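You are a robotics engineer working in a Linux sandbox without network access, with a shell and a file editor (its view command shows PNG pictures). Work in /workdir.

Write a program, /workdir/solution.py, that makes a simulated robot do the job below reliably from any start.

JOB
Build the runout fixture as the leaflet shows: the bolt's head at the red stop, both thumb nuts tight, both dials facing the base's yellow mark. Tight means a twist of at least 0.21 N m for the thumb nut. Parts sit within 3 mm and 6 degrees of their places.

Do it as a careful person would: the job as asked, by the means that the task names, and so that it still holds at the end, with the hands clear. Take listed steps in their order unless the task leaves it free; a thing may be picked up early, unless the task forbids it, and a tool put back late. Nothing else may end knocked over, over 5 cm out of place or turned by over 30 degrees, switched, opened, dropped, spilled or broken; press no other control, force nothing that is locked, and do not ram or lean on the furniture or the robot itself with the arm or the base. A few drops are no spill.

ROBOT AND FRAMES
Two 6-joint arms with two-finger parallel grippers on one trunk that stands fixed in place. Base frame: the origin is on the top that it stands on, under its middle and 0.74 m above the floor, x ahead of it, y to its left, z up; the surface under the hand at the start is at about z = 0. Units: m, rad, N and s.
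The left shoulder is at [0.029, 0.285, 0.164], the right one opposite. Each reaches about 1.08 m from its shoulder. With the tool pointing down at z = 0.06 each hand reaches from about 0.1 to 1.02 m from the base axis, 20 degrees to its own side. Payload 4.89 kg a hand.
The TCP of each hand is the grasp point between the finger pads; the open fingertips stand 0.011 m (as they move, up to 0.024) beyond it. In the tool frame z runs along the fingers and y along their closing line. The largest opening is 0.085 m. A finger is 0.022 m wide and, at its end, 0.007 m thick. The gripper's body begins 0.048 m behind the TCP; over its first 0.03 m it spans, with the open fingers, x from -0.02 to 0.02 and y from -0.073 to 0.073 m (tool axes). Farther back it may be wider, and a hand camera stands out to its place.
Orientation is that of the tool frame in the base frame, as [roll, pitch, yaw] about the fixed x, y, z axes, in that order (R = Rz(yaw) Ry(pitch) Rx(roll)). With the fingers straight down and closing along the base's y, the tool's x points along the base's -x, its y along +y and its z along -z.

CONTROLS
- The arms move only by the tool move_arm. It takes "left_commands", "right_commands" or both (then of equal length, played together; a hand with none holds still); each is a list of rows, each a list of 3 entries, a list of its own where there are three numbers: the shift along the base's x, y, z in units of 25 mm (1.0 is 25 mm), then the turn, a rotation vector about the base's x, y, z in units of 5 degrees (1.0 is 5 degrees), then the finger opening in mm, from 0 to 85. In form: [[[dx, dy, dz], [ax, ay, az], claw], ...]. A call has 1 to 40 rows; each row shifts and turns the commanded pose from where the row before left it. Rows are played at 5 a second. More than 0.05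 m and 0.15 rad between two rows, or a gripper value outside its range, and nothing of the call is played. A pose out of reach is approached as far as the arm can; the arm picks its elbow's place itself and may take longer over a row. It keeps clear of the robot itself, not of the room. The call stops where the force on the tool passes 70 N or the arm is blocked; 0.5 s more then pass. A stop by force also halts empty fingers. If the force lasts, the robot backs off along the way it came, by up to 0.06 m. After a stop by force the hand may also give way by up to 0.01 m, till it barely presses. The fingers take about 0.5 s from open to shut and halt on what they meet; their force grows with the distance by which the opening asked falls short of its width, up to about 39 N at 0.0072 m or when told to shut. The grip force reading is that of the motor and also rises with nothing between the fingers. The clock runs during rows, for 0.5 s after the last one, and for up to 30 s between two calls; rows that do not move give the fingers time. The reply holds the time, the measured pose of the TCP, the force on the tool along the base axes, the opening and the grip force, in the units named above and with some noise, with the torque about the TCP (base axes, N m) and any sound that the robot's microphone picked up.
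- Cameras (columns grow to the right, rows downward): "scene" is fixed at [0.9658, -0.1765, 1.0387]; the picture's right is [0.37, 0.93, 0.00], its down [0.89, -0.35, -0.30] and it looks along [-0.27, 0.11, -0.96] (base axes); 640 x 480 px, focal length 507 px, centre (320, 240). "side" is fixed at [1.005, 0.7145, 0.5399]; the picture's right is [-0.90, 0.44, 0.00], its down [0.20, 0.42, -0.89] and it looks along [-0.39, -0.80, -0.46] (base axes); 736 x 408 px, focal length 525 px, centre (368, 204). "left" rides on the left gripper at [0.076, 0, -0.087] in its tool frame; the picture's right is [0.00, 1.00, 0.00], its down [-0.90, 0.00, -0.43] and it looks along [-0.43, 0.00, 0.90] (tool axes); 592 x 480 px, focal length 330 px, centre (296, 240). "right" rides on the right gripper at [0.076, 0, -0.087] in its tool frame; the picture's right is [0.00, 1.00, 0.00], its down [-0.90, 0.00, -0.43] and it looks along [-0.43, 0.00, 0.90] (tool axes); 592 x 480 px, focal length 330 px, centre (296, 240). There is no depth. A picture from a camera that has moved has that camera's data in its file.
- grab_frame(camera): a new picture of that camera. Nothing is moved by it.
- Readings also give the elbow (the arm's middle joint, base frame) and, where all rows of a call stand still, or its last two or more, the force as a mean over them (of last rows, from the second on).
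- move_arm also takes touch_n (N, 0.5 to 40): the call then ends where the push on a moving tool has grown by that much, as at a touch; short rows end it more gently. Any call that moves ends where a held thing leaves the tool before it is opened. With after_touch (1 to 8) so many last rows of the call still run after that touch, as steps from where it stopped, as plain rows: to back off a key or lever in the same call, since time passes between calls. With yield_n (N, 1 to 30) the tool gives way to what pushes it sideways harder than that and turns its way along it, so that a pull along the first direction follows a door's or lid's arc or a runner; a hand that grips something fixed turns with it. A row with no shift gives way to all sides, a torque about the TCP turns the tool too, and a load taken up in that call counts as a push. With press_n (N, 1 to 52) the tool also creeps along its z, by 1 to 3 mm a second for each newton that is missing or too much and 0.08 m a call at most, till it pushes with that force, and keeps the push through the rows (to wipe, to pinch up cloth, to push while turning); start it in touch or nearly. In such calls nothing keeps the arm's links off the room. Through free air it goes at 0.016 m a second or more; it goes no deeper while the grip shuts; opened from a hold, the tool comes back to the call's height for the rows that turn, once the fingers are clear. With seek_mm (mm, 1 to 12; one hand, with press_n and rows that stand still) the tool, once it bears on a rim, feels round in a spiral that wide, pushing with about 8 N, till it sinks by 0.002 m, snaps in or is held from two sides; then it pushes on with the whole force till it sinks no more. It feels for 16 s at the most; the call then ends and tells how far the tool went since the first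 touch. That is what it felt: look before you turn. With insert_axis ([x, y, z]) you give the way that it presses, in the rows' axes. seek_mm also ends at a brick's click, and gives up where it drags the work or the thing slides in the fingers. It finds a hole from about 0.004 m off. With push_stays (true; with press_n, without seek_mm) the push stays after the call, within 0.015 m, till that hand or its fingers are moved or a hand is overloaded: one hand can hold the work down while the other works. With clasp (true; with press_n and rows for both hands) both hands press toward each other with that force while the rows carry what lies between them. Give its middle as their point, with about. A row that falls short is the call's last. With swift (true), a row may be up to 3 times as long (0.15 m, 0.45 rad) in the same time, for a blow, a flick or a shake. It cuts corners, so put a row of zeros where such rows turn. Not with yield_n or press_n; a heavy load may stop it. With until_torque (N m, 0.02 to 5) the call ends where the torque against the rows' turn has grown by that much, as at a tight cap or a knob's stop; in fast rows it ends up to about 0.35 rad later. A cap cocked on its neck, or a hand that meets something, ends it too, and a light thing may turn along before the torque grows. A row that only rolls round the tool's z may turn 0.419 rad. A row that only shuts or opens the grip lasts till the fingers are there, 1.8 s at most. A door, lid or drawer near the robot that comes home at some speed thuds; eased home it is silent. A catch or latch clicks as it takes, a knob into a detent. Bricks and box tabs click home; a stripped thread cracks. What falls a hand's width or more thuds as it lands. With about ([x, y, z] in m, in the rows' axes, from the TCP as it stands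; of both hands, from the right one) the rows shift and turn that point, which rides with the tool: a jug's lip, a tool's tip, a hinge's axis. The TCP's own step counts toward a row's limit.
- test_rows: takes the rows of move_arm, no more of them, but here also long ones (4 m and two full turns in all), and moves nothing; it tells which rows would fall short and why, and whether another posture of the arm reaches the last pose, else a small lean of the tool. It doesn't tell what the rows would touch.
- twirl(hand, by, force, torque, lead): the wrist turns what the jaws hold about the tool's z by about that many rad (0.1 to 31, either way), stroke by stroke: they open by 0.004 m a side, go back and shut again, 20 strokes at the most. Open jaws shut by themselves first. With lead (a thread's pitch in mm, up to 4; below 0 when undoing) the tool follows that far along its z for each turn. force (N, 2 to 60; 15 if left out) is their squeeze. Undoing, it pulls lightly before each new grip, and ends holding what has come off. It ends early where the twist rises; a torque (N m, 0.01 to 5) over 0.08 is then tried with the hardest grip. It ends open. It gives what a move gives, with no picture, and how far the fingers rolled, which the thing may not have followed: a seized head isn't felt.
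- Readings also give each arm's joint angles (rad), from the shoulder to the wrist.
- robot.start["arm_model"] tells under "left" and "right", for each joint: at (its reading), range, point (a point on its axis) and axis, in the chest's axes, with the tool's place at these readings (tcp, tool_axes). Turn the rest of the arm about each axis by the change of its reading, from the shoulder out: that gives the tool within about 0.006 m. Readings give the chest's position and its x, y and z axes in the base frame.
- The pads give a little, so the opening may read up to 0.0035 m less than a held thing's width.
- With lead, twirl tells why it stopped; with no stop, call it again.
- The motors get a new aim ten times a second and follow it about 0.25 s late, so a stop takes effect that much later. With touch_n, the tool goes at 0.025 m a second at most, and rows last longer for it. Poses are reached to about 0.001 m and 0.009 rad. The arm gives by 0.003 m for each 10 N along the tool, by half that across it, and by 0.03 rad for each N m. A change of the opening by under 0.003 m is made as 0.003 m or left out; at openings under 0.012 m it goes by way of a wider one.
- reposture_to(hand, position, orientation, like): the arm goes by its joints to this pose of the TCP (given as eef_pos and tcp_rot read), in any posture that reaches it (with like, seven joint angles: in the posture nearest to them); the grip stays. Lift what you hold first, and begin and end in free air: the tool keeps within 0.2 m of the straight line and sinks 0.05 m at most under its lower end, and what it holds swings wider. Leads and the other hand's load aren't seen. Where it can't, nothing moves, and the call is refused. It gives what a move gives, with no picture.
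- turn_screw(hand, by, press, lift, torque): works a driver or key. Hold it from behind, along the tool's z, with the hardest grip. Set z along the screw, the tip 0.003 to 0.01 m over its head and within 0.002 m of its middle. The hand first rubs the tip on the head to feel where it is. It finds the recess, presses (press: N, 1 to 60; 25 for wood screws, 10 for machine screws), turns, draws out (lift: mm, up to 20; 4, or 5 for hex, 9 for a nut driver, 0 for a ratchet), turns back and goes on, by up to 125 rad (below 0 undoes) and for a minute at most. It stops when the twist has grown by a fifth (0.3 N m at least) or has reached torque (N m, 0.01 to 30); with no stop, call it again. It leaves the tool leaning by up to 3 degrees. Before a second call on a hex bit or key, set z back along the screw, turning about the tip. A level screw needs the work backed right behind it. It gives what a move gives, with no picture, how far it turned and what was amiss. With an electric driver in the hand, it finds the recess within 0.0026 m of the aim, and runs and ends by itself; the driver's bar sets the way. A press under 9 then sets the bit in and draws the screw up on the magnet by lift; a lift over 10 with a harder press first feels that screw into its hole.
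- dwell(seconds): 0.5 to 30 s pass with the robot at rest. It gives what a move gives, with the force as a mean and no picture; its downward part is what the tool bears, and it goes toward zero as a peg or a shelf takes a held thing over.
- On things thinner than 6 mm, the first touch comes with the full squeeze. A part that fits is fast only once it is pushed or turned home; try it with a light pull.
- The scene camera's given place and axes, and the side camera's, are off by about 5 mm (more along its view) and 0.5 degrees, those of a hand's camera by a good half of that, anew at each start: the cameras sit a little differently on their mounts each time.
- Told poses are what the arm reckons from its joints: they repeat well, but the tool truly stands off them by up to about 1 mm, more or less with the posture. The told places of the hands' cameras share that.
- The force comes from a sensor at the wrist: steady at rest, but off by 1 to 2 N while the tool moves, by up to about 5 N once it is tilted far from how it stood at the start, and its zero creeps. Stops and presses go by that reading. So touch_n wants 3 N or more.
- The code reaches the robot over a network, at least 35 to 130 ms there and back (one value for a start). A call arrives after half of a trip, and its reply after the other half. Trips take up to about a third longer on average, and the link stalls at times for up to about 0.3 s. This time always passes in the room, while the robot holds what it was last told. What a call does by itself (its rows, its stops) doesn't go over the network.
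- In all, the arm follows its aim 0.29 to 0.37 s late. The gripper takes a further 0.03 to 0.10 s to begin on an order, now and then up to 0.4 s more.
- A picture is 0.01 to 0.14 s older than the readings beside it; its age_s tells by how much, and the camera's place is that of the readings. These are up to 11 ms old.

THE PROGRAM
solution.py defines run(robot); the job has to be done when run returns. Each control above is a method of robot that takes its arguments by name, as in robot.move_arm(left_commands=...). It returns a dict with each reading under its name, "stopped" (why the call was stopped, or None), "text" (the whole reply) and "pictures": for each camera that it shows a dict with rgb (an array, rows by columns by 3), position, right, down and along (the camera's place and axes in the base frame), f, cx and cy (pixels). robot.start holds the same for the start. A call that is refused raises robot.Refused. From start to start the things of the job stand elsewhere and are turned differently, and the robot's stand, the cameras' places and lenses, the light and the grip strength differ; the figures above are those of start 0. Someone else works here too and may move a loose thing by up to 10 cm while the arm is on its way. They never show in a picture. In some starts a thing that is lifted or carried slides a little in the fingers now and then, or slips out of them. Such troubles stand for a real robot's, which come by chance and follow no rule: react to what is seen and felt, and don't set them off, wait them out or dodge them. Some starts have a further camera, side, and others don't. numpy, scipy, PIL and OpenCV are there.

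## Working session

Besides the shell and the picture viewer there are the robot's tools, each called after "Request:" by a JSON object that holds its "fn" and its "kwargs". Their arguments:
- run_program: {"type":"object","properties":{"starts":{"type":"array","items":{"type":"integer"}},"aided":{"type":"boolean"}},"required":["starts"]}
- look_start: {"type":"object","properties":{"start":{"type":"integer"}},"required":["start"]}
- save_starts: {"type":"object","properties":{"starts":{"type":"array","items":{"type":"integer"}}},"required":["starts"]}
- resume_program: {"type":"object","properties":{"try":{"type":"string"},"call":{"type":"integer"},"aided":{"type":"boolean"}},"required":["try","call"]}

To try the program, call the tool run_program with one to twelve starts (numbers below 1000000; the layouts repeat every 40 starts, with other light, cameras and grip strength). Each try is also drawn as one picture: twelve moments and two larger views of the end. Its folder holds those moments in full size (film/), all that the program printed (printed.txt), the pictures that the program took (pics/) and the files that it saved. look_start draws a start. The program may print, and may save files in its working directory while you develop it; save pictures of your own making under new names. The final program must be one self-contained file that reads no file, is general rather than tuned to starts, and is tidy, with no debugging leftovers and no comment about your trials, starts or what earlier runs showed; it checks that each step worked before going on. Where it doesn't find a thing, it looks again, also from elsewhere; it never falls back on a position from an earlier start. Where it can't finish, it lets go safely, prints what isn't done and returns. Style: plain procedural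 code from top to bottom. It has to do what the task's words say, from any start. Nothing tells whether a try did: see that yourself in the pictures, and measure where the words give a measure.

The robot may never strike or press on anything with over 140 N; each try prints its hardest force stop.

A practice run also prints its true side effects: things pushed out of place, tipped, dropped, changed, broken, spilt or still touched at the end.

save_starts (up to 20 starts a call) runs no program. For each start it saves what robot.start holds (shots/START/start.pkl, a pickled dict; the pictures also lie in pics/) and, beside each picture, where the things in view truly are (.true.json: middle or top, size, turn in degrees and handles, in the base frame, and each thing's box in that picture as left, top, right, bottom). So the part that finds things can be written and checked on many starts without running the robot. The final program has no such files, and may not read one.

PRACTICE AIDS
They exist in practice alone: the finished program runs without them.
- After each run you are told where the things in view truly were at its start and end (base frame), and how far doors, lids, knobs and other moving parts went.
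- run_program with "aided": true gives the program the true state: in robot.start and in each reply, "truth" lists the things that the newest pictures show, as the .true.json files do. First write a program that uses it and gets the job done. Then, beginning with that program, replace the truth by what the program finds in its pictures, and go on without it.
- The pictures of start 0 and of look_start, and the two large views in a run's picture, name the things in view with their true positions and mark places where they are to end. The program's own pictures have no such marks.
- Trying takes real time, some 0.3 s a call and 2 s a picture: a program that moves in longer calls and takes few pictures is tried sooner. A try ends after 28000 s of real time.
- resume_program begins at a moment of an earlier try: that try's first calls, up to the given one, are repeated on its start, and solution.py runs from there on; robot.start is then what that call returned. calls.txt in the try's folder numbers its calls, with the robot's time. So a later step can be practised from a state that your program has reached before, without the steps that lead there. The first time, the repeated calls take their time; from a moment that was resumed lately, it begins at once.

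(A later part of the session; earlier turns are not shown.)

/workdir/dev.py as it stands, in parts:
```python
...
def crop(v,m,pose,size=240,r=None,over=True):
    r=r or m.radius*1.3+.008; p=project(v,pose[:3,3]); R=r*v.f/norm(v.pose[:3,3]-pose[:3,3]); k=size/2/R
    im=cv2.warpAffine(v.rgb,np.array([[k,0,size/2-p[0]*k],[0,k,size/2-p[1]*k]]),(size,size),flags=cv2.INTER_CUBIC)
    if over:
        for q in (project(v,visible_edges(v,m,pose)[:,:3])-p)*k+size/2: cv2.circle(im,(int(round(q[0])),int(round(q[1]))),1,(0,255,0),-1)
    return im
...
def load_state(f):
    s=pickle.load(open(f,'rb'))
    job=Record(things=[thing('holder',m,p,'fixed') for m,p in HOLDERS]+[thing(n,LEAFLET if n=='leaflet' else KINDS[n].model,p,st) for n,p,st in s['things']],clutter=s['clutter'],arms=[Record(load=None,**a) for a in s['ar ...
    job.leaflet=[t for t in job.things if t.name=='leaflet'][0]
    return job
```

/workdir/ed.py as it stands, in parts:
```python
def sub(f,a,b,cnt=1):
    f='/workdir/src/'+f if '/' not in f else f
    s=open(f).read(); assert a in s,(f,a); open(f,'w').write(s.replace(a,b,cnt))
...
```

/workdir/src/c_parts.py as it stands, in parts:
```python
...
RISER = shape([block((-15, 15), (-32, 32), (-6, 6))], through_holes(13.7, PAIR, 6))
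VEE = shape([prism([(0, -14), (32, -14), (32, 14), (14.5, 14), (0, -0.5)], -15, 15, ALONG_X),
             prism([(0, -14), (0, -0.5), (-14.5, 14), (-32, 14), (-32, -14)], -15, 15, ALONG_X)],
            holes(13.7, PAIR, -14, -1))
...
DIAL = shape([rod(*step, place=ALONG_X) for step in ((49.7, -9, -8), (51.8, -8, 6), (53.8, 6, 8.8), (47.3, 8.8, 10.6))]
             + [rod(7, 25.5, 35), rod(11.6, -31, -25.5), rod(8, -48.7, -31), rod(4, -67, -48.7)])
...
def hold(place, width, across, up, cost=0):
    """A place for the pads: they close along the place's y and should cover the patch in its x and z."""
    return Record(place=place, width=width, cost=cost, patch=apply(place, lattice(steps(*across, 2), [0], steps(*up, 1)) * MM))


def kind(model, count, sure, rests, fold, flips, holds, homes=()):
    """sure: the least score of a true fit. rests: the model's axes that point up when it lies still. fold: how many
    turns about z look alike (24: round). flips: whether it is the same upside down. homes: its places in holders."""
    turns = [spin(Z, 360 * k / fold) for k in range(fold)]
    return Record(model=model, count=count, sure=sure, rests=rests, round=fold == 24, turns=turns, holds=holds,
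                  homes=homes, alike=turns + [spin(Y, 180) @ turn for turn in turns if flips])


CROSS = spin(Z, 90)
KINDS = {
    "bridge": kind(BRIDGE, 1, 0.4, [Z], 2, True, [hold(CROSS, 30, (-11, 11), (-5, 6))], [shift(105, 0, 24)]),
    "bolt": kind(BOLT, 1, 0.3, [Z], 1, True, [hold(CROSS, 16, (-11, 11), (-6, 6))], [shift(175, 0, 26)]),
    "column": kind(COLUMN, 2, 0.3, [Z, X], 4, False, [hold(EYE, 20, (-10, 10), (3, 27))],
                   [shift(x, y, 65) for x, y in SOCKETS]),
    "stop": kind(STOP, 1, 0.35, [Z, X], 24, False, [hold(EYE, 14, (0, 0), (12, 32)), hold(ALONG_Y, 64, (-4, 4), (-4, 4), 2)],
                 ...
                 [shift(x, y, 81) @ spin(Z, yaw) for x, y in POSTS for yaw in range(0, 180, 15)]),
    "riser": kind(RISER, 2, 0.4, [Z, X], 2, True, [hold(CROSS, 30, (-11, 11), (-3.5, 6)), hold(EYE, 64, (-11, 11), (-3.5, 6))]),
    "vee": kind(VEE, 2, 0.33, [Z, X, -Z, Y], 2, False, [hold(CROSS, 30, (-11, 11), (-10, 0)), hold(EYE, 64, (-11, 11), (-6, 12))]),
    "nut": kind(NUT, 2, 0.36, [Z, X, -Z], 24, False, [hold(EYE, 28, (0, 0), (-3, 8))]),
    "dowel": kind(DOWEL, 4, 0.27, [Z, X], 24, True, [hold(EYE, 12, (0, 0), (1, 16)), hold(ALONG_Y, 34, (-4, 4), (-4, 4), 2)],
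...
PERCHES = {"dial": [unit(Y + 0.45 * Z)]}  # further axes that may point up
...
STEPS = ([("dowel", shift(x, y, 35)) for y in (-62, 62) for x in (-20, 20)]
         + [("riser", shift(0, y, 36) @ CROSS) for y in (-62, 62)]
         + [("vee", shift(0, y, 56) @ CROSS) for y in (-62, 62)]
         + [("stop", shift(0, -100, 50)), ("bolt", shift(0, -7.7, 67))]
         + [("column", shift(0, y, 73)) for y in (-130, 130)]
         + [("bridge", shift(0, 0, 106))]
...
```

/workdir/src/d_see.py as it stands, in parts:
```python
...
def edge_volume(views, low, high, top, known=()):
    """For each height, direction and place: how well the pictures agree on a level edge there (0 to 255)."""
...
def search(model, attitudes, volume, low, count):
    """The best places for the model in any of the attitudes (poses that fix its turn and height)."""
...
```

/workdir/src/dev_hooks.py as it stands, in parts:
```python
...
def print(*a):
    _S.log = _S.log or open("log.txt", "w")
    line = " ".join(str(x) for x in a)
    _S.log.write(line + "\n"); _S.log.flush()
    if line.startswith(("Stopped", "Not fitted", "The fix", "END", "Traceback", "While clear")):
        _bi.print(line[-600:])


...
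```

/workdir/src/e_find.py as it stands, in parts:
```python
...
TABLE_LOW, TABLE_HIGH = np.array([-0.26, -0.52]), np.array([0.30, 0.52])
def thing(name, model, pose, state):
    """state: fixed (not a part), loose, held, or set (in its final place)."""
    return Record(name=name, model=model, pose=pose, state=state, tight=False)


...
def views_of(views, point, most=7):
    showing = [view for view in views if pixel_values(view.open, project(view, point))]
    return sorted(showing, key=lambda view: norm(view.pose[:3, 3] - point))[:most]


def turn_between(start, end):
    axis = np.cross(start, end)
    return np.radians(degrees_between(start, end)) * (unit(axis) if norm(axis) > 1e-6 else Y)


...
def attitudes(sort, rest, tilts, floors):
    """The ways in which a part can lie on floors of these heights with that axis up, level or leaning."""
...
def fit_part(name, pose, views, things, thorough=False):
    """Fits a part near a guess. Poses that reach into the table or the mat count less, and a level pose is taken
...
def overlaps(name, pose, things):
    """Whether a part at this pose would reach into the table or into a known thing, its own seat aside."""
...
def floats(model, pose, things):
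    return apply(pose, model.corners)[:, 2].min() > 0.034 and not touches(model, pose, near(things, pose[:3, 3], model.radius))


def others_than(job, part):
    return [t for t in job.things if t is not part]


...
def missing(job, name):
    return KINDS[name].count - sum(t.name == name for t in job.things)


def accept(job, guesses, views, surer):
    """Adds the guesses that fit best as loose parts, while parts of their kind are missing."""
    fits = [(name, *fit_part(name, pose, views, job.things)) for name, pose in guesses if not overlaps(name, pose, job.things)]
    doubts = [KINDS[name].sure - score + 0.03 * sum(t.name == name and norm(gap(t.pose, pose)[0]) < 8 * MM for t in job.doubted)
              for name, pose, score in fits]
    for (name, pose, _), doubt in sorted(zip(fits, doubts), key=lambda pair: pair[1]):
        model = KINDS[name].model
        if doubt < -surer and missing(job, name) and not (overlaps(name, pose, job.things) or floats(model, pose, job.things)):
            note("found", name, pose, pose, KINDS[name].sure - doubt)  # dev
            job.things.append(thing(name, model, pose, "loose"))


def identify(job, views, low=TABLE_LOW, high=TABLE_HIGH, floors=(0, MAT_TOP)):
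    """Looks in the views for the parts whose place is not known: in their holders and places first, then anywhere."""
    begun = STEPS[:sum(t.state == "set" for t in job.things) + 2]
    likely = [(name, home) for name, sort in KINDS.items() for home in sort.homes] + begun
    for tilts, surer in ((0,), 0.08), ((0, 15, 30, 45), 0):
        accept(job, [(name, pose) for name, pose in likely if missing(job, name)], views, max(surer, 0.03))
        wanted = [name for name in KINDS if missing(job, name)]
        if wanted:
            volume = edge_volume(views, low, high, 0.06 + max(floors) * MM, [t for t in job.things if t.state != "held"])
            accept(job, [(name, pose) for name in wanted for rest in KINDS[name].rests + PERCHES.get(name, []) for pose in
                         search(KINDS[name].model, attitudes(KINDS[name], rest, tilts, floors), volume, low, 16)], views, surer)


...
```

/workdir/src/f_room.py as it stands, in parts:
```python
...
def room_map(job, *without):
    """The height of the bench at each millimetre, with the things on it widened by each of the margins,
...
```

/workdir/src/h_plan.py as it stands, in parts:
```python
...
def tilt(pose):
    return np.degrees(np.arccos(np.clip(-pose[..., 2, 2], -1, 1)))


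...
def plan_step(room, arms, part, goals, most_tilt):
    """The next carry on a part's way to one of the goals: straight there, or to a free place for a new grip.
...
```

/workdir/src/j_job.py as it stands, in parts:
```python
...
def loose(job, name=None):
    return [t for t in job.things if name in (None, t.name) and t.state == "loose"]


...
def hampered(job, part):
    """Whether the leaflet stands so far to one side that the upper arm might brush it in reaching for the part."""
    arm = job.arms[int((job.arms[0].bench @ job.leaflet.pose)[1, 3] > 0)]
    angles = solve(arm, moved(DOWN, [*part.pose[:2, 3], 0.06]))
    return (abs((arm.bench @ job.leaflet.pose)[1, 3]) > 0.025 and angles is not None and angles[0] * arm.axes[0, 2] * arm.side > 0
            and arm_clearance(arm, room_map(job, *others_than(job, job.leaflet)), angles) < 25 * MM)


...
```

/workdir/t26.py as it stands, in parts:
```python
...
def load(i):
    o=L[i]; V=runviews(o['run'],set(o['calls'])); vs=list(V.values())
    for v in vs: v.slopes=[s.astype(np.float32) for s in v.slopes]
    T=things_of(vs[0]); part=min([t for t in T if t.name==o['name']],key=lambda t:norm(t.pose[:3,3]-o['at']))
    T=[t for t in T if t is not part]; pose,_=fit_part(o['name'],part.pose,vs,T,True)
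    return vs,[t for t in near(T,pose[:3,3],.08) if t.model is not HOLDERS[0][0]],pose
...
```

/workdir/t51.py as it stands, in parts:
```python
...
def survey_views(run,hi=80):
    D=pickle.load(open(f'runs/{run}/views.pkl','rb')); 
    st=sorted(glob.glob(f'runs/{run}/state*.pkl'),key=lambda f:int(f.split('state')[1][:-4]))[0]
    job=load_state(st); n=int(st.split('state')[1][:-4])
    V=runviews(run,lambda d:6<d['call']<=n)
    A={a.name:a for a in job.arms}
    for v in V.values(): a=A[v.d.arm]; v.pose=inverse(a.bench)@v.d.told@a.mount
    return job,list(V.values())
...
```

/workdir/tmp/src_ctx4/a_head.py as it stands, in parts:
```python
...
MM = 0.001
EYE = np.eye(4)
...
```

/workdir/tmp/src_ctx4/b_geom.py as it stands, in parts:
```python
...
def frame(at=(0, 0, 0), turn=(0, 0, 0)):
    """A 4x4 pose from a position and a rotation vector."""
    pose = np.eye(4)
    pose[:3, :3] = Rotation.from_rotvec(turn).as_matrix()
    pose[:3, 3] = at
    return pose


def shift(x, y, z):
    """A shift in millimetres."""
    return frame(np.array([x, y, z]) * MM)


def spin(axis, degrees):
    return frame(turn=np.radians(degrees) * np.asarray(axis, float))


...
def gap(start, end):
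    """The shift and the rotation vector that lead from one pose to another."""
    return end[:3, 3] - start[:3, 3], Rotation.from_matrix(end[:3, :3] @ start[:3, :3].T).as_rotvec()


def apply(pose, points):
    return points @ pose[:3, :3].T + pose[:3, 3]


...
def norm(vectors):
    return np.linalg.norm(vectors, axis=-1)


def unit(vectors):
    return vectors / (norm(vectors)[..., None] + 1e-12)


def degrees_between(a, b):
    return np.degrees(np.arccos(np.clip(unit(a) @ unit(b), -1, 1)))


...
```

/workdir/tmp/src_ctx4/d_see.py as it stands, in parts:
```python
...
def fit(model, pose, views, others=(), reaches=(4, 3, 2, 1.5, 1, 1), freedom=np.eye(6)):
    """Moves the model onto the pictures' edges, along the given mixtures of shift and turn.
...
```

```bash
cd /workdir && cat t51.py t52.py t48.py dev.py; ls runs | tail -20; ls runs/023_start1 | head -50
```

```text
from dev import *
import dev
def survey_views(run,hi=80):
    D=pickle.load(open(f'runs/{run}/views.pkl','rb')); 
    st=sorted(glob.glob(f'runs/{run}/state*.pkl'),key=lambda f:int(f.split('state')[1][:-4]))[0]
    job=load_state(st); n=int(st.split('state')[1][:-4])
    V=runviews(run,lambda d:6<d['call']<=n)
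    A={a.name:a for a in job.arms}
    for v in V.values(): a=A[v.d.arm]; v.pose=inverse(a.bench)@v.d.told@a.mount
    return job,list(V.values())
def resharp(v,k):
    im=np.float32(v.rgb); im=im+k*(im-cv2.GaussianBlur(im,(0,0),1.2))
    w=make_view(dict(rgb=im,f=v.f,cx=v.centre[0]+.5,cy=v.centre[1]+.5),v.pose); v.slopes=w.slopes
if __name__=='__main__':
  for run in ['023_start10','023_start5']:
    job,V=survey_views(run)
    V=[v for v in V if v.d.arm=='left']
    T=[t for t in loose(job) if t.pose[1,3]>0.1]
    if run.endswith('10'): T.append(thing('column',COLUMN,shift(100,197,65),'loose'))
    rng=np.random.default_rng(0)
    fake=[(n,resting(KINDS[n].model,shift(rng.uniform(-100,240),rng.uniform(150,420),0)@spin(Z,rng.uniform(0,360))@frame(turn=turn_between(KINDS[n].rests[-1],Z)),10)) for n in ['dial','nut','dowel','column']*25]
    fake=[(n,p) for n,p in fake if not overlaps(n,p,job.things+T)]
    for k in (0,.5,1,1.5,2.5):
        for v in V: resharp(v,k)
        s=[(t.name,round(fit_part(t.name,t.pose,V,others_than(job,t))[1],2)) for t in T]
        f=np.array([fit_part(n,p,V,job.things+T)[1] for n,p in fake[:30]])
        print(run,k,' '.join(f'{n} {x}' for n,x in s),'| false mean %.3f max %.3f'%(f.mean(),f.max()),flush=True)
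from t51 import *
for run in sys.argv[1:]:
    job,V=survey_views(run); old=loose(job)
    job.things=[t for t in job.things if t.state=='fixed']; t=time.time()
    identify(job,V)
    print(run,round(time.time()-t),'missing',[k for k in KINDS if missing(job,k)])
    for p in loose(job):
        d=min([norm(gap(o.pose,p.pose)[0]) for o in old if o.name==p.name]+[1])
        if d>.0015: print('  new',p.name,p.pose[:3,3]*1000,p.pose[2,:3],round(d*1000,1),fit_part(p.name,p.pose,V,others_than(job,p))[1])
    for name,goal in STEPS[:1]:
        for p in loose(job,'dial'):
            posts = [home for home in KINDS["dial"].homes if not overlaps("dial", home, others_than(job, p))]
            pl=plan_step(room_map(job,p),job.arms,p,[post @ turn for post in posts for turn in (EYE, spin(Z, 180))],60)
            print('  plan',pl and (pl.arm.name,pl.final,round(pl.cost,1),pl.width,tilt(pl.start@pl.grip).round(),tilt(pl.goal@pl.grip).round()))
from dev import *
run=sys.argv[1]; pts=[np.array(p.split(','),float)/1000 for p in sys.argv[3:]]
lo,hi=map(int,sys.argv[2].split('-'))
D=pickle.load(open(f'runs/{run}/views.pkl','rb')); fin={d['arm']:(d['bench'],d['mount']) for d in D if d['call']<200}
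V=runviews(run,lambda d:lo<=d['call']<=hi)
for v in V.values(): b,m=fin[v.d.arm]; v.pose=inverse(b)@v.d.told@m
rows=[]
for p in pts:
    W=views_of(list(V.values()),p); row=[]
    for v in W:
        im=crop(v,DIAL,frame(p),240,.07,False); cv2.putText(im,f'{v.call}{v.d.arm[0]}',(3,14),0,.5,(255,255,0),1); row.append(im)
    rows.append(np.hstack(row+[row[0]*0]*(7-len(row))))
Image.fromarray(np.vstack(rows)).save('tmp/a.png')
import glob,pickle,time,tools,sys
exec(''.join(open(f).read() for f in sorted(glob.glob('/workdir/src/[a-j]_*.py'))))
MOUNT0=np.eye(4); MOUNT0[:3,:3]=Rotation.from_matrix(np.array([[0,1,0],[-.9025,0,-.4305],[-.4305,0,.9025]]).T).as_matrix(); MOUNT0[:3,3]=[.0763,0,-.0874]
BL=[np.array([[-1,.15],[1,.15],[1,1],[-1,1]])]
def toolpose(p):
    t=tools.camT(p['pic'])@inverse(MOUNT0); t[:3,:3]=Rotation.from_matrix(t[:3,:3]).as_matrix(); t[:3,3]=p['r'][p['cam']+'_eef_pos']; return t
def dataset(n,verbose=False):
    P=pickle.load(open(f'/workdir/data/{n}.pkl','rb')); out=[]; bases={}
    for h in('right','left'):
        Q=[p for p in P if p['cam']==h]; T=[toolpose(p) for p in Q]; V=[make_view(p['pic'],t@MOUNT0,BL) for p,t in zip(Q,T)]
        low=np.array([.25,-.4]); vol=edge_volume(V[:1],low,np.array([.7,.4]),.035)
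        c=search(BASE,[spin(Z,a) for a in range(-20,21,2)],vol,low,1)[0]
        c,s=fit(BASE,c,V[:1],freedom=np.eye(6)[[0,1,5]])
        idx=[i for i,p in enumerate(Q) if p['tag'] in('base',)]
        m,b,sc=calibrate([V[i] for i in idx],[T[i] for i in idx],MOUNT0,c)
        if verbose: print(n,h,np.round(c[:3,3]*1000,1),round(s,2),np.round(b[:3,3]*1000,1),np.round(np.degrees(gap(EYE,b)[1][2]),2),np.round(np.r_[gap(MOUNT0,m)]*1000,1),round(sc,2))
        for v,t,p in zip(V,T,Q): v.pose=inverse(b)@t@m; v.tag=p['tag']; v.hand=h
        out+=V; bases[h]=b
    return out,bases
def draw(v,things,sc=2,im=None):
    if im is None: im=cv2.resize(v.rgb,None,fx=sc,fy=sc,interpolation=cv2.INTER_CUBIC)
    for m,pose in things:
        for p in project(v,visible_edges(v,m,pose)[:,:3]): cv2.circle(im,(int(round((p[0]+.5)*sc-.5)),int(round((p[1]+.5)*sc-.5))),int(sc>1),(0,255,0),-1)
    return im
def crop(v,m,pose,size=240,r=None,over=True):
    r=r or m.radius*1.3+.008; p=project(v,pose[:3,3]); R=r*v.f/norm(v.pose[:3,3]-pose[:3,3]); k=size/2/R
    im=cv2.warpAffine(v.rgb,np.array([[k,0,size/2-p[0]*k],[0,k,size/2-p[1]*k]]),(size,size),flags=cv2.INTER_CUBIC)
    if over:
        for q in (project(v,visible_edges(v,m,pose)[:,:3])-p)*k+size/2: cv2.circle(im,(int(round(q[0])),int(round(q[1]))),1,(0,255,0),-1)
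    return im
SETS=[1,3,40,42,44,45,46,47,48,49,51,54]
def world(n):
    th,cl,B=pickle.load(open(f'/workdir/tmp/world{n}.pkl','rb')); r=tools.load(n%40)
    job=Record(things=[thing('holder',m,p,'fixed') for m,p in HOLDERS]+[thing(k,LEAFLET,p,'fixed') if k=='leaflet' else thing(k,KINDS[k].model,p,'loose') for k,p in th],clutter=cl,shunned=[],doubted=[],arms=[make_arm(r,'right',-1),make_arm(r,'left',1)])
    for a in job.arms: a.bench=B[a.name]
    return job
GOALS=[('dowel',shift(x,y,35)) for y in(-62,62) for x in(-20,20)]+[('riser',shift(0,y,36)@spin(Z,90)) for y in(-62,62)]+[('vee',shift(0,y,56)@spin(Z,90)) for y in(-62,62)]+[('stop',shift(0,-100,50)),('bolt',shift(0,-8,66.8))]+[('column',shift(0,y,73)) for y in(-130,130)]+[('bridge',shift(0,0,106))]+[('washer',shift(0,y,117.5)) for y in(-130,130)]+[('nut',shift(0,y,124)) for y in(-130,130)]+[('dial',shift(0,y,143.5)) for y in(-33,33)]
from PIL import Image
import os
def runviews(run,calls=None):
    D=pickle.load(open(f'/workdir/runs/{run}/views.pkl','rb')); out={}
    fs=sorted([f for f in glob.glob(f'/workdir/runs/{run}/pics/*.png') if f.endswith(('left.png','right.png'))],key=lambda f:int(os.path.basename(f).split('_')[0]))[-len(D):]
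    for d,f in zip(D,fs):
        assert d['arm'] in f
        if calls is not None and not (calls(d) if callable(calls) else d['call'] in calls): continue
        corners=[apply(inverse(d['mount']),s.corners) for s in fingers(round(d['width'])+2,round(d['width']))]
        v=make_view(dict(rgb=np.array(Image.open(f))[...,:3].copy(),f=d['f'],cx=d['centre'][0]+.5,cy=d['centre'][1]+.5),inverse(d['bench'])@d['told']@d['mount'],[c[:,:2]/np.maximum(c[:,2:],.01) for c in corners])
        v.open[-50:]=0; v.d=Record(**d); v.call=d['call']; out[d['call']]=v
    return out
def things_of(v): return [thing('holder',m,p,'fixed') for m,p in HOLDERS]+[thing(n,LEAFLET if n=='leaflet' else KINDS[n].model,p,s) for n,p,s in v.d.things]
def note(*a): pass
np.set_printoptions(suppress=True,linewidth=200,precision=1)
def load_state(f):
    s=pickle.load(open(f,'rb'))
    job=Record(things=[thing('holder',m,p,'fixed') for m,p in HOLDERS]+[thing(n,LEAFLET if n=='leaflet' else KINDS[n].model,p,st) for n,p,st in s['things']],clutter=s['clutter'],arms=[Record(load=None,**a) for a in s['arms']],shunned=[],doubted=[])
    job.leaflet=[t for t in job.things if t.name=='leaflet'][0]
    return job
020_start5
020_start6
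020_start7
020_start8
020_start9
021_start9
022_start1
022_start14
022_start21
022_start5
022_start9
023_start1
023_start10
023_start11
023_start21
023_start24
023_start3
023_start5
023_start9
024_start0
calls.txt
film
film.png
log.txt
pics
printed.txt
solution.py
state106.pkl
state133.pkl
state159.pkl
state185.pkl
state204.pkl
state230.pkl
state251.pkl
state272.pkl
state292.pkl
state311.pkl
state334.pkl
state353.pkl
state380.pkl
state404.pkl
state423.pkl
state443.pkl
state462.pkl
state481.pkl
state500.pkl
state519.pkl
state569.pkl
state601.pkl
state620.pkl
state79.pkl
state85.pkl
views.pkl
```

```bash
cd /workdir && head -40 runs/023_start1/log.txt | cut -c1-220; python t48.py 023_start1 7-79 -42.3,336.8,37.4
```

```text
  #6 t10 located leaflet at[-95.  -21.7   0. ] d[-95.  -21.7   0. ] r[0.  0.  2.8] s0.43
calibrated right [ 0.4  0.1 -0. ] [-3.2  1.2  3.1  3.9 -6.2  2.2] 0.7106353972682211
calibrated left [0.4 0.1 0. ] [-3.9 -2.3  4.1 -2.8  1.  -1.9] 0.706309122819415
  #79 t100 found bridge at[104.9   0.2  24. ] d[0. 0. 0.] r[0. 0. 0.] s0.69 up[-0.  0.  1.]
  #79 t100 found stop at[ -34.3 -261.4   42. ] d[0. 0. 0.] r[0. 0. 0.] s0.59 up[-0.  0.  1.]
  #79 t100 found washer at[ 99.1 265.1  20. ] d[0. 0. 0.] r[0. 0. 0.] s0.59 up[-0. -0.  1.]
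  #79 t100 found washer at[168.8 265.1  20. ] d[0. 0. 0.] r[0. 0. 0.] s0.58 up[-0. -0.  1.]
  #79 t100 found bolt at[175.2   0.4  26. ] d[0. 0. 0.] r[0. 0. 0.] s0.48 up[0. 0. 1.]
  #79 t100 found column at[168.9 197.4  65. ] d[0. 0. 0.] r[0. 0. 0.] s0.48 up[0. 0. 1.]
  #79 t100 found column at[ 99.1 197.4  65. ] d[0. 0. 0.] r[0. 0. 0.] s0.44 up[ 0. -0.  1.]
  #79 t100 found nut at[226.  293.4  10.2] d[0. 0. 0.] r[-0. -0. -0.] s0.65 up[-0.2 -0.   1. ]
  #79 t100 found riser at[  47.5 -278.7   16. ] d[0. 0. 0.] r[0. 0. 0.] s0.66 up[ 0. -0.  1.]
  #79 t100 found vee at[  53.8 -405.7   14. ] d[0. 0. 0.] r[0. 0. 0.] s0.59 up[-0. -0.  1.]
  #79 t100 found dowel at[   9.4 -388.7   17. ] d[0. 0. 0.] r[0. 0. 0.] s0.53 up[0. 0. 1.]
  #79 t100 found dowel at[  17.8 -221.5   27. ] d[0. 0. 0.] r[0. 0. 0.] s0.53 up[0. 0. 1.]
  #79 t100 found nut at[ 74.  326.1  18. ] d[0. 0. 0.] r[0. 0. 0.] s0.60 up[-0. -0.  1.]
  #79 t100 found vee at[ 220.6 -390.7   14. ] d[0. 0. 0.] r[0. 0. 0.] s0.57 up[ 0. -0.  1.]
  #79 t100 found dowel at[  68.6 -216.6   27. ] d[0. 0. 0.] r[0. 0. 0.] s0.50 up[0. 0. 1.]
  #79 t100 found riser at[ 197.1 -135.8   16. ] d[0. 0. 0.] r[0. 0. 0.] s0.63 up[0. 0. 1.]
  #79 t100 found dial at[229.3 437.4  10.6] d[0. 0. 0.] r[0. 0. 0.] s0.49 up[-1. -0.  0.]
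  #79 t100 found dowel at[244.7 101.    5.9] d[0. 0. 0.] r[0. 0. 0.] s0.38 up[-1.  0.  0.]
CHECKPOINT call 79 done 0 t100 cpu68 missing ['dial']
  #81 t138 l n12 {'touch_n': 6} at[-193.7  212.9  142.2] err[-0.8 -0.   0.4] F[-0.3 -0.3 -0.4] T[ 2. -1. -9.] g0.1 w85.1  
  #82 t143 l n19 {'touch_n': 12} at[-194.1  119.9  142.5] err[-1.2  0.3  0.7] F[-0.6  1.4 -0.8] T[-3.  5.  1.] g0.1 w85.1  
  #85 t149 located leaflet at[-93.6 -99.    0. ] d[1.4 0.7 0. ] r[ 0.   0.  -0.3] s0.49
CHECKPOINT call 85 done 0 t149 cpu70 missing ['dial']
  #91 t160 located dial at[229.3 438.7  10.6] d[ 0.   1.3 -0. ] r[0. 0. 0.] s0.48
plan dial left True 2.8 45.0 45.0 54 70 70 [-6.  0. 12.]
  #93 t165 glance dial at[229.6 438.9  10.6] d[0.3 0.2 0. ] r[-0.   0.   0.1] s0.54
  #94 t167 l n6 {'touch_n': 6} at[232.  441.6  23.2] err[-0.7  0.1 -0.4] F[0.3 0.1 0.2] T[-1. -2. -4.] g0.0 w70.3  
  #99 t175 slide dial at[-6.7  0.  12.8] d[-0.6  0.   0.9] r[ 0.2 -0.6 -0.2] s0.48
  #101 t178 slide dial at[-6.7 -0.  12.8] d[0. 0. 0.] r[0. 0. 0.] s0.47
  #102 t181 l n13 {'touch_n': 4} at[-21.9 303.4  85.3] err[-0.1  0.4  2.8] F[-1.2 -0.2 -0.2] T[ 18. -22.  -5.] g33.1 w54.0 stopped in row 13 (left hand): the force on the tool changed by as much as was asked; the command
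  #102 t181 lowered dial at[-21.9 303.4  85.3] d[-0.1  0.4 -0.2] r[-0.  -0.1  0. ] s0.00
  #106 t186 glance dial at[-15.7 314.4  80.9] d[-0.5 -0.5  0. ] r[ 0.   0.  -0.1] s0.55
CHECKPOINT call 106 done 0 t186 cpu75 missing ['dial']
  #113 t198 located riser at[  47.6 -278.6   16. ] d[ 0.   0.1 -0. ] r[ 0.   0.  -0.1] s0.63
  #113 t198 located dowel at[  68.5 -216.7   27. ] d[-0.2 -0.1  0. ] r[-0.  -0.   3.6] s0.54
  #113 t198 located dowel at[  17.5 -221.8   27. ] d[-0.3 -0.3  0. ] r[ 0.  -0.   8.4] s0.47
plan dowel right True 0.3 0.0 0.0 12 28 28 [ 0.  0. 21.]
```

View /workdir/tmp/a.png

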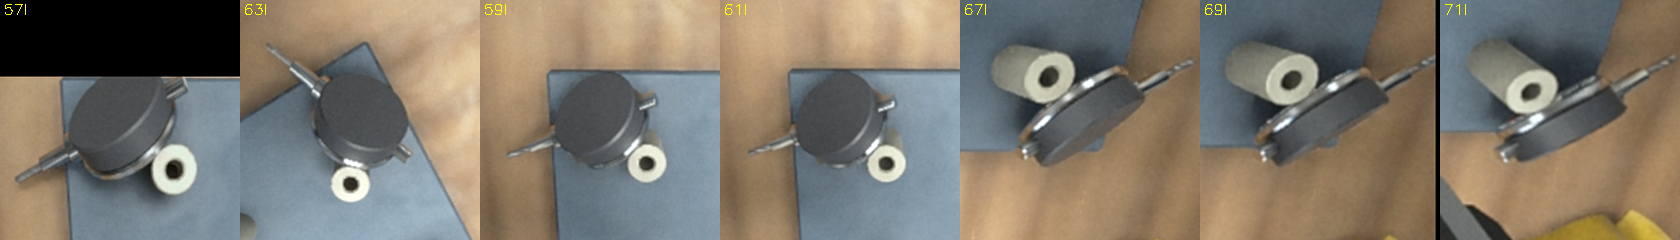

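```bash
cd /workdir && grep -n -i "dial\|Trying" runs/023_start1/log.txt | cut -c1-200 | tail -40; cat > t53.py <<'E'
from t51 import *
job,V=survey_views('023_start1')
p=np.array([-42.3,336.8,37.4])*MM
sort=KINDS['dial']
t=time.time()
lo,hi=p[:2]-.08,p[:2]+.08
identify(job,V,lo,hi)
print(time.time()-t,[ (d.pose[:3,3]*1000,d.pose[2,:3]) for d in loose(job,'dial')])
pickle.dump([d.pose for d in loose(job,'dial')],open('tmp/dials1.pkl','wb'))
E
python t53.py
```

```text
146:CHECKPOINT call 272 done 6 t447 cpu93 missing ['dial']
157:CHECKPOINT call 292 done 7 t478 cpu95 missing ['dial']
166:CHECKPOINT call 311 done 8 t506 cpu97 missing ['dial']
178:CHECKPOINT call 334 done 9 t538 cpu99 missing ['dial']
188:CHECKPOINT call 353 done 10 t562 cpu102 missing ['dial']
207:CHECKPOINT call 380 done 11 t612 cpu105 missing ['dial']
221:CHECKPOINT call 404 done 12 t649 cpu107 missing ['dial']
230:CHECKPOINT call 423 done 13 t676 cpu111 missing ['dial']
242:CHECKPOINT call 443 done 14 t706 cpu114 missing ['dial']
252:CHECKPOINT call 462 done 15 t732 cpu118 missing ['dial']
262:CHECKPOINT call 481 done 16 t766 cpu121 missing ['dial']
272:CHECKPOINT call 500 done 17 t814 cpu123 missing ['dial']
273:  #506 t824 located dial at[-15.5 314.8  81. ] d[-0.3 -0.1  0.1] r[-0.1  0.1  0. ] s0.51
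274:plan dial left True -0.5 0.0 0.0 19 35 35 [-0. -1. 16.]
275:  #508 t828 glance dial at[-15.8 314.7  81. ] d[-0.3 -0.1  0. ] r[ 0.   0.  -0.3] s0.46
277:  #514 t838 slide dial at[ 0.  -1.2 16.6] d[0. 0. 0.] r[0. 0. 0.] s0.31
279:  #515 t841 lowered dial at[  1.5 -33.2 159.8] d[ 0.3 -0.2  0.2] r[0.2 0.1 0.1] s0.00
280:  #519 t845 glance dial at[  0.6 -33.  143.2] d[0.4 0.2 0. ] r[-0.   0.  -0.1] s0.43
281:CHECKPOINT call 519 done 18 t845 cpu126 missing ['dial']
282:  #569 t910 found dial at[-42.6 338.6  36.6] d[0. 0. 0.] r[0. 0. 0.] s0.46 up[-0.6 -0.7  0.2]
284:  #575 t947 located dial at[-42.8 338.1  35.8] d[-0.2 -0.5 -0.8] r[ 0.4  0.3 -0.3] s0.46
285:plan dial left True 3.2 31.0 49.0 54 70 70 [ 0.  0. 15.]
286:  #577 t956 glance dial at[-43.  338.7  35.8] d[-0.2  0.7  0. ] r[-0.  -0.   0.1] s0.49
288:  #583 t967 slide dial at[ 0.2  0.  15.4] d[0. 0. 0.] r[0. 0. 0.] s0.41
290:  #584 t969 lowered dial at[-22.5 323.3 126. ] d[ 0.6 -0.2 35. ] r[ 0.1  0.2 -0.1] s0.00
292:  #586 t972 lowered dial at[-20.  323.  126.8] d[-0.5 -0.5 35.8] r[-0.2 -0.3 -0.1] s0.00
294:  #588 t974 lowered dial at[-21.1 326.1 126.8] d[ 0.2 -0.4 35.8] r[-0.   0.2  0.4] s0.00
296:  #590 t978 lowered dial at[-24.5 325.8 107.4] d[ 0.3 -0.7 16.4] r[-0.1  0.  -0.3] s0.00
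298:  #591 t980 pressed dial at[-25.2 324.8 102.5] d[-2.1  1.3 11.5] r[ 0.1 -0.1 -0.3] s0.00
300:  #592 t983 pressed dial at[-25.3 324.4  90.8] d[-2.2  0.9 -0.2] r[-0.3 -0.1 -0.4] s0.00
301:  #601 t994 located dial at[-16.1 314.9  81. ] d[ 1.2 -0.7 -2.4] r[0.3 0.1 0.9] s0.52
303:  #607 t1004 located dial at[-15.9 314.9  81. ] d[0.1 0.  0. ] r[ 0. -0. -0.] s0.51
304:plan dial left True -0.4 0.0 0.0 19 35 35 [ 0.  1. 16.]
305:  #609 t1008 glance dial at[-15.9 315.   81. ] d[0.  0.1 0. ] r[-0.   0.  -0.4] s0.45
307:  #615 t1020 slide dial at[ 0.4  1.2 17.5] d[0. 0. 0.] r[0. 0. 0.] s0.41
309:  #616 t1024 lowered dial at[  1.1  33.9 160.4] d[-0.1  0.4 -0.1] r[ 0.  0. -0.] s0.00
310:  #620 t1028 glance dial at[  0.5  33.2 142.9] d[ 0.6 -0.3  0. ] r[-0.  -0.  -0.4] s0.50
315:  #646 t1066 located dial at[  0.8 -33.1 143.1] d[ 0.8 -0.1  0.1] r[-0.9 -0.3  0.1] s0.49
316:  #652 t1075 located dial at[  0.7  33.3 142.7] d[ 0.7  0.3 -0.3] r[ 0.4 -0.4 -0.1] s0.51
335:TRUE dial gauge [  1.7 -32.8 127.3] 0 90
37.73289513587952 [(array([229.3, 437.4,  10.6]), array([-1., -0.,  0.])), (array([-42.3, 336.9,  37.2]), array([-0.6, -0.7,  0.3]))]
```

```bash
cd /workdir && cat > t53.py <<'E'
from dev import *
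P=pickle.load(open('tmp/dials1.pkl','rb'))
for st in (79,85):
    job=load_state(f'runs/023_start1/state{st}.pkl')
    job.things.append(thing('dial',DIAL,P[1],'loose'))
    for p in loose(job,'dial'):
        posts = [home for home in KINDS["dial"].homes if not overlaps("dial", home, others_than(job, p))]
        t=time.time()
        pl=plan_step(room_map(job,p),job.arms,p,[post @ turn for post in posts for turn in (EYE, spin(Z, 180))],60)
        print(st,p.pose[:3,3]*1000,len(posts),hampered(job,p),'plan',pl and (pl.arm.name,pl.final,round(pl.cost,1),pl.width,tilt(pl.start@pl.grip).round(),tilt(pl.goal@pl.grip).round()),round(time.time()-t,1))
E
python t53.py; python t48.py 023_start10 7-79 -40,285,36
```

```text
79 [229.3 437.4  10.6] 24 True plan None 3.5
79 [-42.3 336.9  37.2] 24 True plan None 2.0
85 [229.3 437.4  10.6] 24 False plan ('left', True, np.float64(2.8), 54, np.float64(45.0), np.float64(45.0)) 0.2
85 [-42.3 336.9  37.2] 24 False plan ('left', True, np.float64(2.9), 54, np.float64(32.0), np.float64(47.0)) 4.4
```

View /workdir/tmp/a.png

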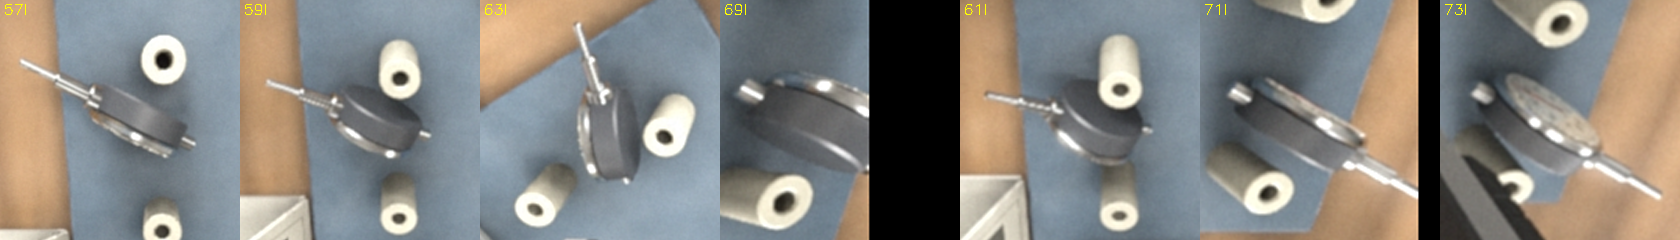

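```bash
cd /workdir && cat > t54.py <<'E'
from t51 import *
job,V=survey_views('023_start10')
p=np.array([-30,280,36])*MM
sort=KINDS['dial']
W=views_of(V,p)
res=[]
for s in (1,-1):
  for el in (-15,0,15,30):
    for yaw in range(0,360,15):
        g=frame(p)@spin(Z,yaw)@frame(turn=turn_between(unit(s*Y+np.tan(np.radians(el))*Z),Z))
        if apply(g,np.array([0,0,-.06]))[0]>p[0]-.03: continue
        res.append(fit(DIAL,g,W,(),(8,6,4,3,2,1.5,1)))
res.sort(key=lambda r:-r[1])
for g,s in res[:4]: print(g[:3,3]*1000,np.round(g[2,:3]*100),round(s,2))
g,s=fit_part('dial',res[0][0],V,job.things,True); print(g[:3,3]*1000,np.round(g[2,:3]*100),s, overlaps('dial',g,job.things),floats(DIAL,g,job.things))
pickle.dump(g,open('tmp/dial10.pkl','wb'))
Image.fromarray(np.hstack([crop(v,DIAL,g,240,.07) for v in W])).save('tmp/a.png')
E
python t54.py
```

```text
[-30.3 283.6  32.5] [  1. -94. -34.] 0.28
[-30.1 283.3  30.8] [  1. -96. -27.] 0.27
[-31.  284.1  32.7] [  6. -99. -10.] 0.27
[-29.9 283.3  30.4] [   1. -100.    7.] 0.27
[-29.6 286.5  36. ] [  7. -96. -27.] 0.38482711479017423 False False
```

View /workdir/tmp/a.png

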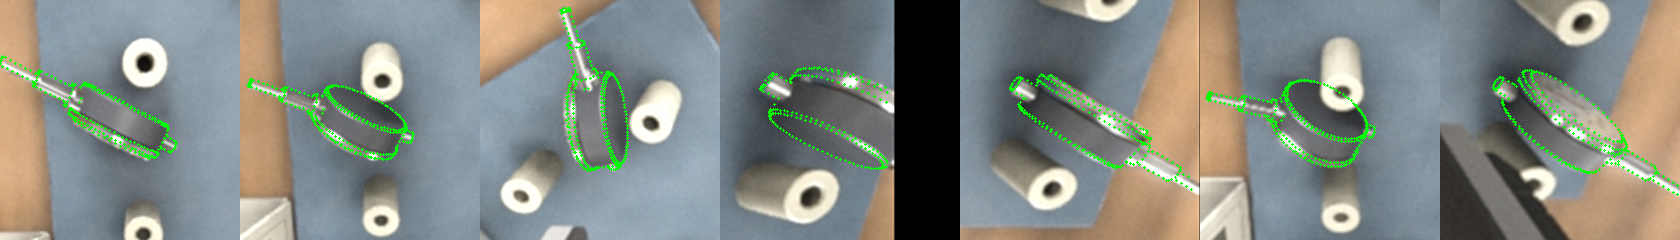

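```bash
cd /workdir && cat > t55.py <<'E'
from t51 import *
job,V=survey_views('023_start10')
g=pickle.load(open('tmp/dial10.pkl','rb'))
job.things=[t for t in job.things if not (t.name=='dial' and t.pose[1,3]<0 or t.name=='dial' and abs(t.pose[1,3])>.47)]
print([(t.name,(t.pose[:3,3]*1000).round()) for t in job.things if t.name=='dial'])
sort=KINDS['dial']
t=time.time()
vol=edge_volume(V,TABLE_LOW,TABLE_HIGH,.07,job.things); print('vol',time.time()-t)
for rest,tilts in ((Y+.45*Z,(0,)),(Y+.45*Z,(0,15,30,45)),(Y,(0,)),(Y,(0,15)),(Y-.3*Z,(0,)),(-Y-.3*Z,(0,))):
    t=time.time(); A=attitudes(sort,unit(rest),tilts,(0,10)); S=search(DIAL,A,vol,TABLE_LOW,16)
    print(rest,tilts,len(A),round(time.time()-t,1))
    for i,p in enumerate(S):
        if norm(gap(p,g)[0])<.025:
            q,s=fit_part('dial',p,V,job.things)
            print('   ',i,p[:3,3]*1000,np.round(p[2,:3]*100),round(degrees_between(p[:3,2],g[:3,2])),overlaps('dial',p,job.things),'->',q[:3,3]*1000,np.round(q[2,:3]*100),round(s,2))
E
python t55.py
```

```text
[('dial', array([173., 359.,  21.]))]
vol 4.924541711807251
[0.  1.  0.5] (0,) 122 0.1
    0 [-30.  290.   39.3] [ 0. 91. 41.] 171 False -> [-29.9 286.6  36.1] [  8. -96. -28.] 0.38
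[0.  1.  0.5] (0, 15, 30, 45) 4514 4.4
    0 [-27.5 290.   36.9] [ -0.  99. -10.] 12 False -> [-29.1 288.   34.9] [  8. -96. -26.] 0.3
[0. 1. 0.] (0,) 122 0.1
    0 [-27.5 287.5  37. ] [  0. 100.   0.] 16 False -> [-29.8 286.8  35. ] [  9. -96. -25.] 0.34
[0. 1. 0.] (0, 15) 854 0.8
    0 [-30.  287.5  37.9] [-13.  97. -22.] 4 False -> [-29.4 287.   35.7] [ 10. -95. -28.] 0.36
[ 0.   1.  -0.3] (0,) 122 0.1
    0 [-30. 290.  37.] [  0.  96. -29.] 3 False -> [-29.9 287.3  34.7] [ 10. -94. -32.] 0.33
    11 [-47.5 297.5  27. ] [  0.  96. -29.] 146 True -> [-48.2 298.1  29.1] [  2.  97. -24.] 0.06
[-0.  -1.  -0.3] (0,) 122 0.1
    0 [-27.5 287.5  37. ] [  0. -96. -29.] 2 False -> [-29.2 286.5  36.1] [  7. -96. -27.] 0.38
```

```bash
cd /workdir && for d in runs/023_*; do echo $d $(stat -c %y $d/solution.py | cut -c12-19) $(ls -tr $d/state*.pkl | head -1 | xargs stat -c %y | cut -c12-19) $(stat -c %y $d/log.txt | cut -c12-19) $(tail -1 $d/log.txt); done; cat runs/023_start1/printed.txt | tail -30
```

```text
runs/023_start1 21:35:49 21:40:53 22:13:42 END call 662 t1107 cpu206 setbacks 0 mem 624 cores 2
runs/023_start10 21:35:47 21:41:00 22:08:37 END call 571 t980 cpu313 setbacks 9 mem 588 cores 2
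runs/023_start11 21:35:49 21:40:21 22:12:24 END call 589 t988 cpu133 setbacks 0 mem 575 cores 2
runs/023_start21 21:35:25 21:39:45 23:15:32 END call 1788 t3197 cpu547 setbacks 8 mem 576 cores 2
runs/023_start24 21:35:48 21:40:25 22:16:33 END call 667 t1120 cpu168 setbacks 1 mem 574 cores 2
runs/023_start3 21:35:25 21:39:10 22:14:09 END call 713 t1187 cpu159 setbacks 3 mem 605 cores 2
runs/023_start5 21:35:25 21:39:23 22:12:54 END call 638 t1104 cpu201 setbacks 0 mem 606 cores 2
runs/023_start9 21:35:24 21:39:25 21:54:55 END call 479 t770 cpu156 setbacks 9 mem 575 cores 2
The fixture is built.
END call 662 t1107 cpu206 setbacks 0 mem 624 cores 2
```

```bash
cd /workdir && cat ed.py && cat > tmp/e1.py <<'E'
from ed import *
f='src/e_find.py'
sub(f,'''    """Adds the guesses that fit best as loose parts, while parts of their kind are missing."""''','''    """Adds the guesses that fit best as loose parts, while parts of their kind are missing. Returns the near misses."""''')
sub(f,'''            job.things.append(thing(name, model, pose, "loose"))
''','''            job.things.append(thing(name, model, pose, "loose"))
    return [(name, pose) for (name, pose, _), doubt in zip(fits, doubts) if doubt < 0.03 and missing(job, name)]
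''')
sub(f,'''    likely = [(name, home) for name, sort in KINDS.items() for home in sort.homes] + begun
''','''    likely, guesses = [(name, home) for name, sort in KINDS.items() for home in sort.homes] + begun, []
''')
sub(f,'''            accept(job, [(name, pose) for name in wanted for rest in KINDS[name].rests + PERCHES.get(name, []) for pose in
                         search(KINDS[name].model, attitudes(KINDS[name], rest, tilts, floors), volume, low, 16)], views, surer)
''','''            guesses += [(name, pose) for name in wanted for rest in KINDS[name].rests + PERCHES.get(name, [])
                        for pose in search(KINDS[name].model, attitudes(KINDS[name], rest, tilts, floors), volume, low, 16)]
            guesses = accept(job, guesses, views, surer)
''')
f='src/c_parts.py'
sub(f,'''    "riser": kind(RISER, 2, 0.4, [Z, X], 2, True, [hold(CROSS, 30, (-11, 11), (-3.5, 6)), hold(EYE, 64, (-11, 11), (-3.5, 6))]),
    "vee": kind(VEE, 2, 0.33, [Z, X, -Z, Y], 2, False, [hold(CROSS, 30, (-11, 11), (-10, 0)), hold(EYE, 64, (-11, 11), (-6, 12))]),
''','''    "riser": kind(RISER, 2, 0.4, [Z, X], 2, True, [hold(CROSS, 30, (-11, 11), (-3.5, 6)), hold(EYE, 64, (-11, 11), (-3.5, 6)),
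                                                   hold(shift(0, 21, 0) @ CROSS, 30, (-11, 11), (-3.5, 6), 3)]),
    "vee": kind(VEE, 2, 0.33, [Z, X, -Z, Y], 2, False, [hold(CROSS, 30, (-11, 11), (-10, 0)), hold(EYE, 64, (-11, 11), (-6, 12)),
                                                        hold(shift(0, 21, 0) @ CROSS, 30, (-10, 10), (-6, 12), 3)]),
''')
E
PYTHONPATH=. python tmp/e1.py
cat > t56.py <<'E'
from dev import *
job=load_state('runs/023_start9/state298.pkl')
for p in loose(job,'riser'):
    name,goal=[s for s in STEPS if s[0]=='riser'][-1]
    t=time.time()
    pl=plan_step(room_map(job,p),job.arms,p,[goal@turn for turn in KINDS[name].turns],0)
    print(p.pose[:3,3]*1000,p.pose[:3,1],'plan',pl and (pl.arm.name,pl.final,round(pl.cost,1),pl.width,pl.opening,tilt(pl.start@pl.grip).round(),tilt(pl.goal@pl.grip).round(),pl.grip[:3,3]*1000),round(time.time()-t,1))
E
python t56.py; (python t52.py 023_start10 > tmp/o52.txt 2>&1 &) 
```

```text
def sub(f,a,b,cnt=1):
    f='/workdir/src/'+f if '/' not in f else f
    s=open(f).read(); assert a in s,(f,a); open(f,'w').write(s.replace(a,b,cnt))
def between(f,a,b,new):
    f='/workdir/src/'+f if '/' not in f else f
    s=open(f).read(); i=s.index(a); j=s.index(b,i+1) if b else len(s); open(f,'w').write(s[:i]+new+s[j:])
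[  39.2 -216.6   16. ] [-0.9  0.4  0. ] plan ('right', True, np.float64(4.1), 30, 44, np.float64(0.0), np.float64(0.0), array([-0., 42., 20.])) 0.4
```

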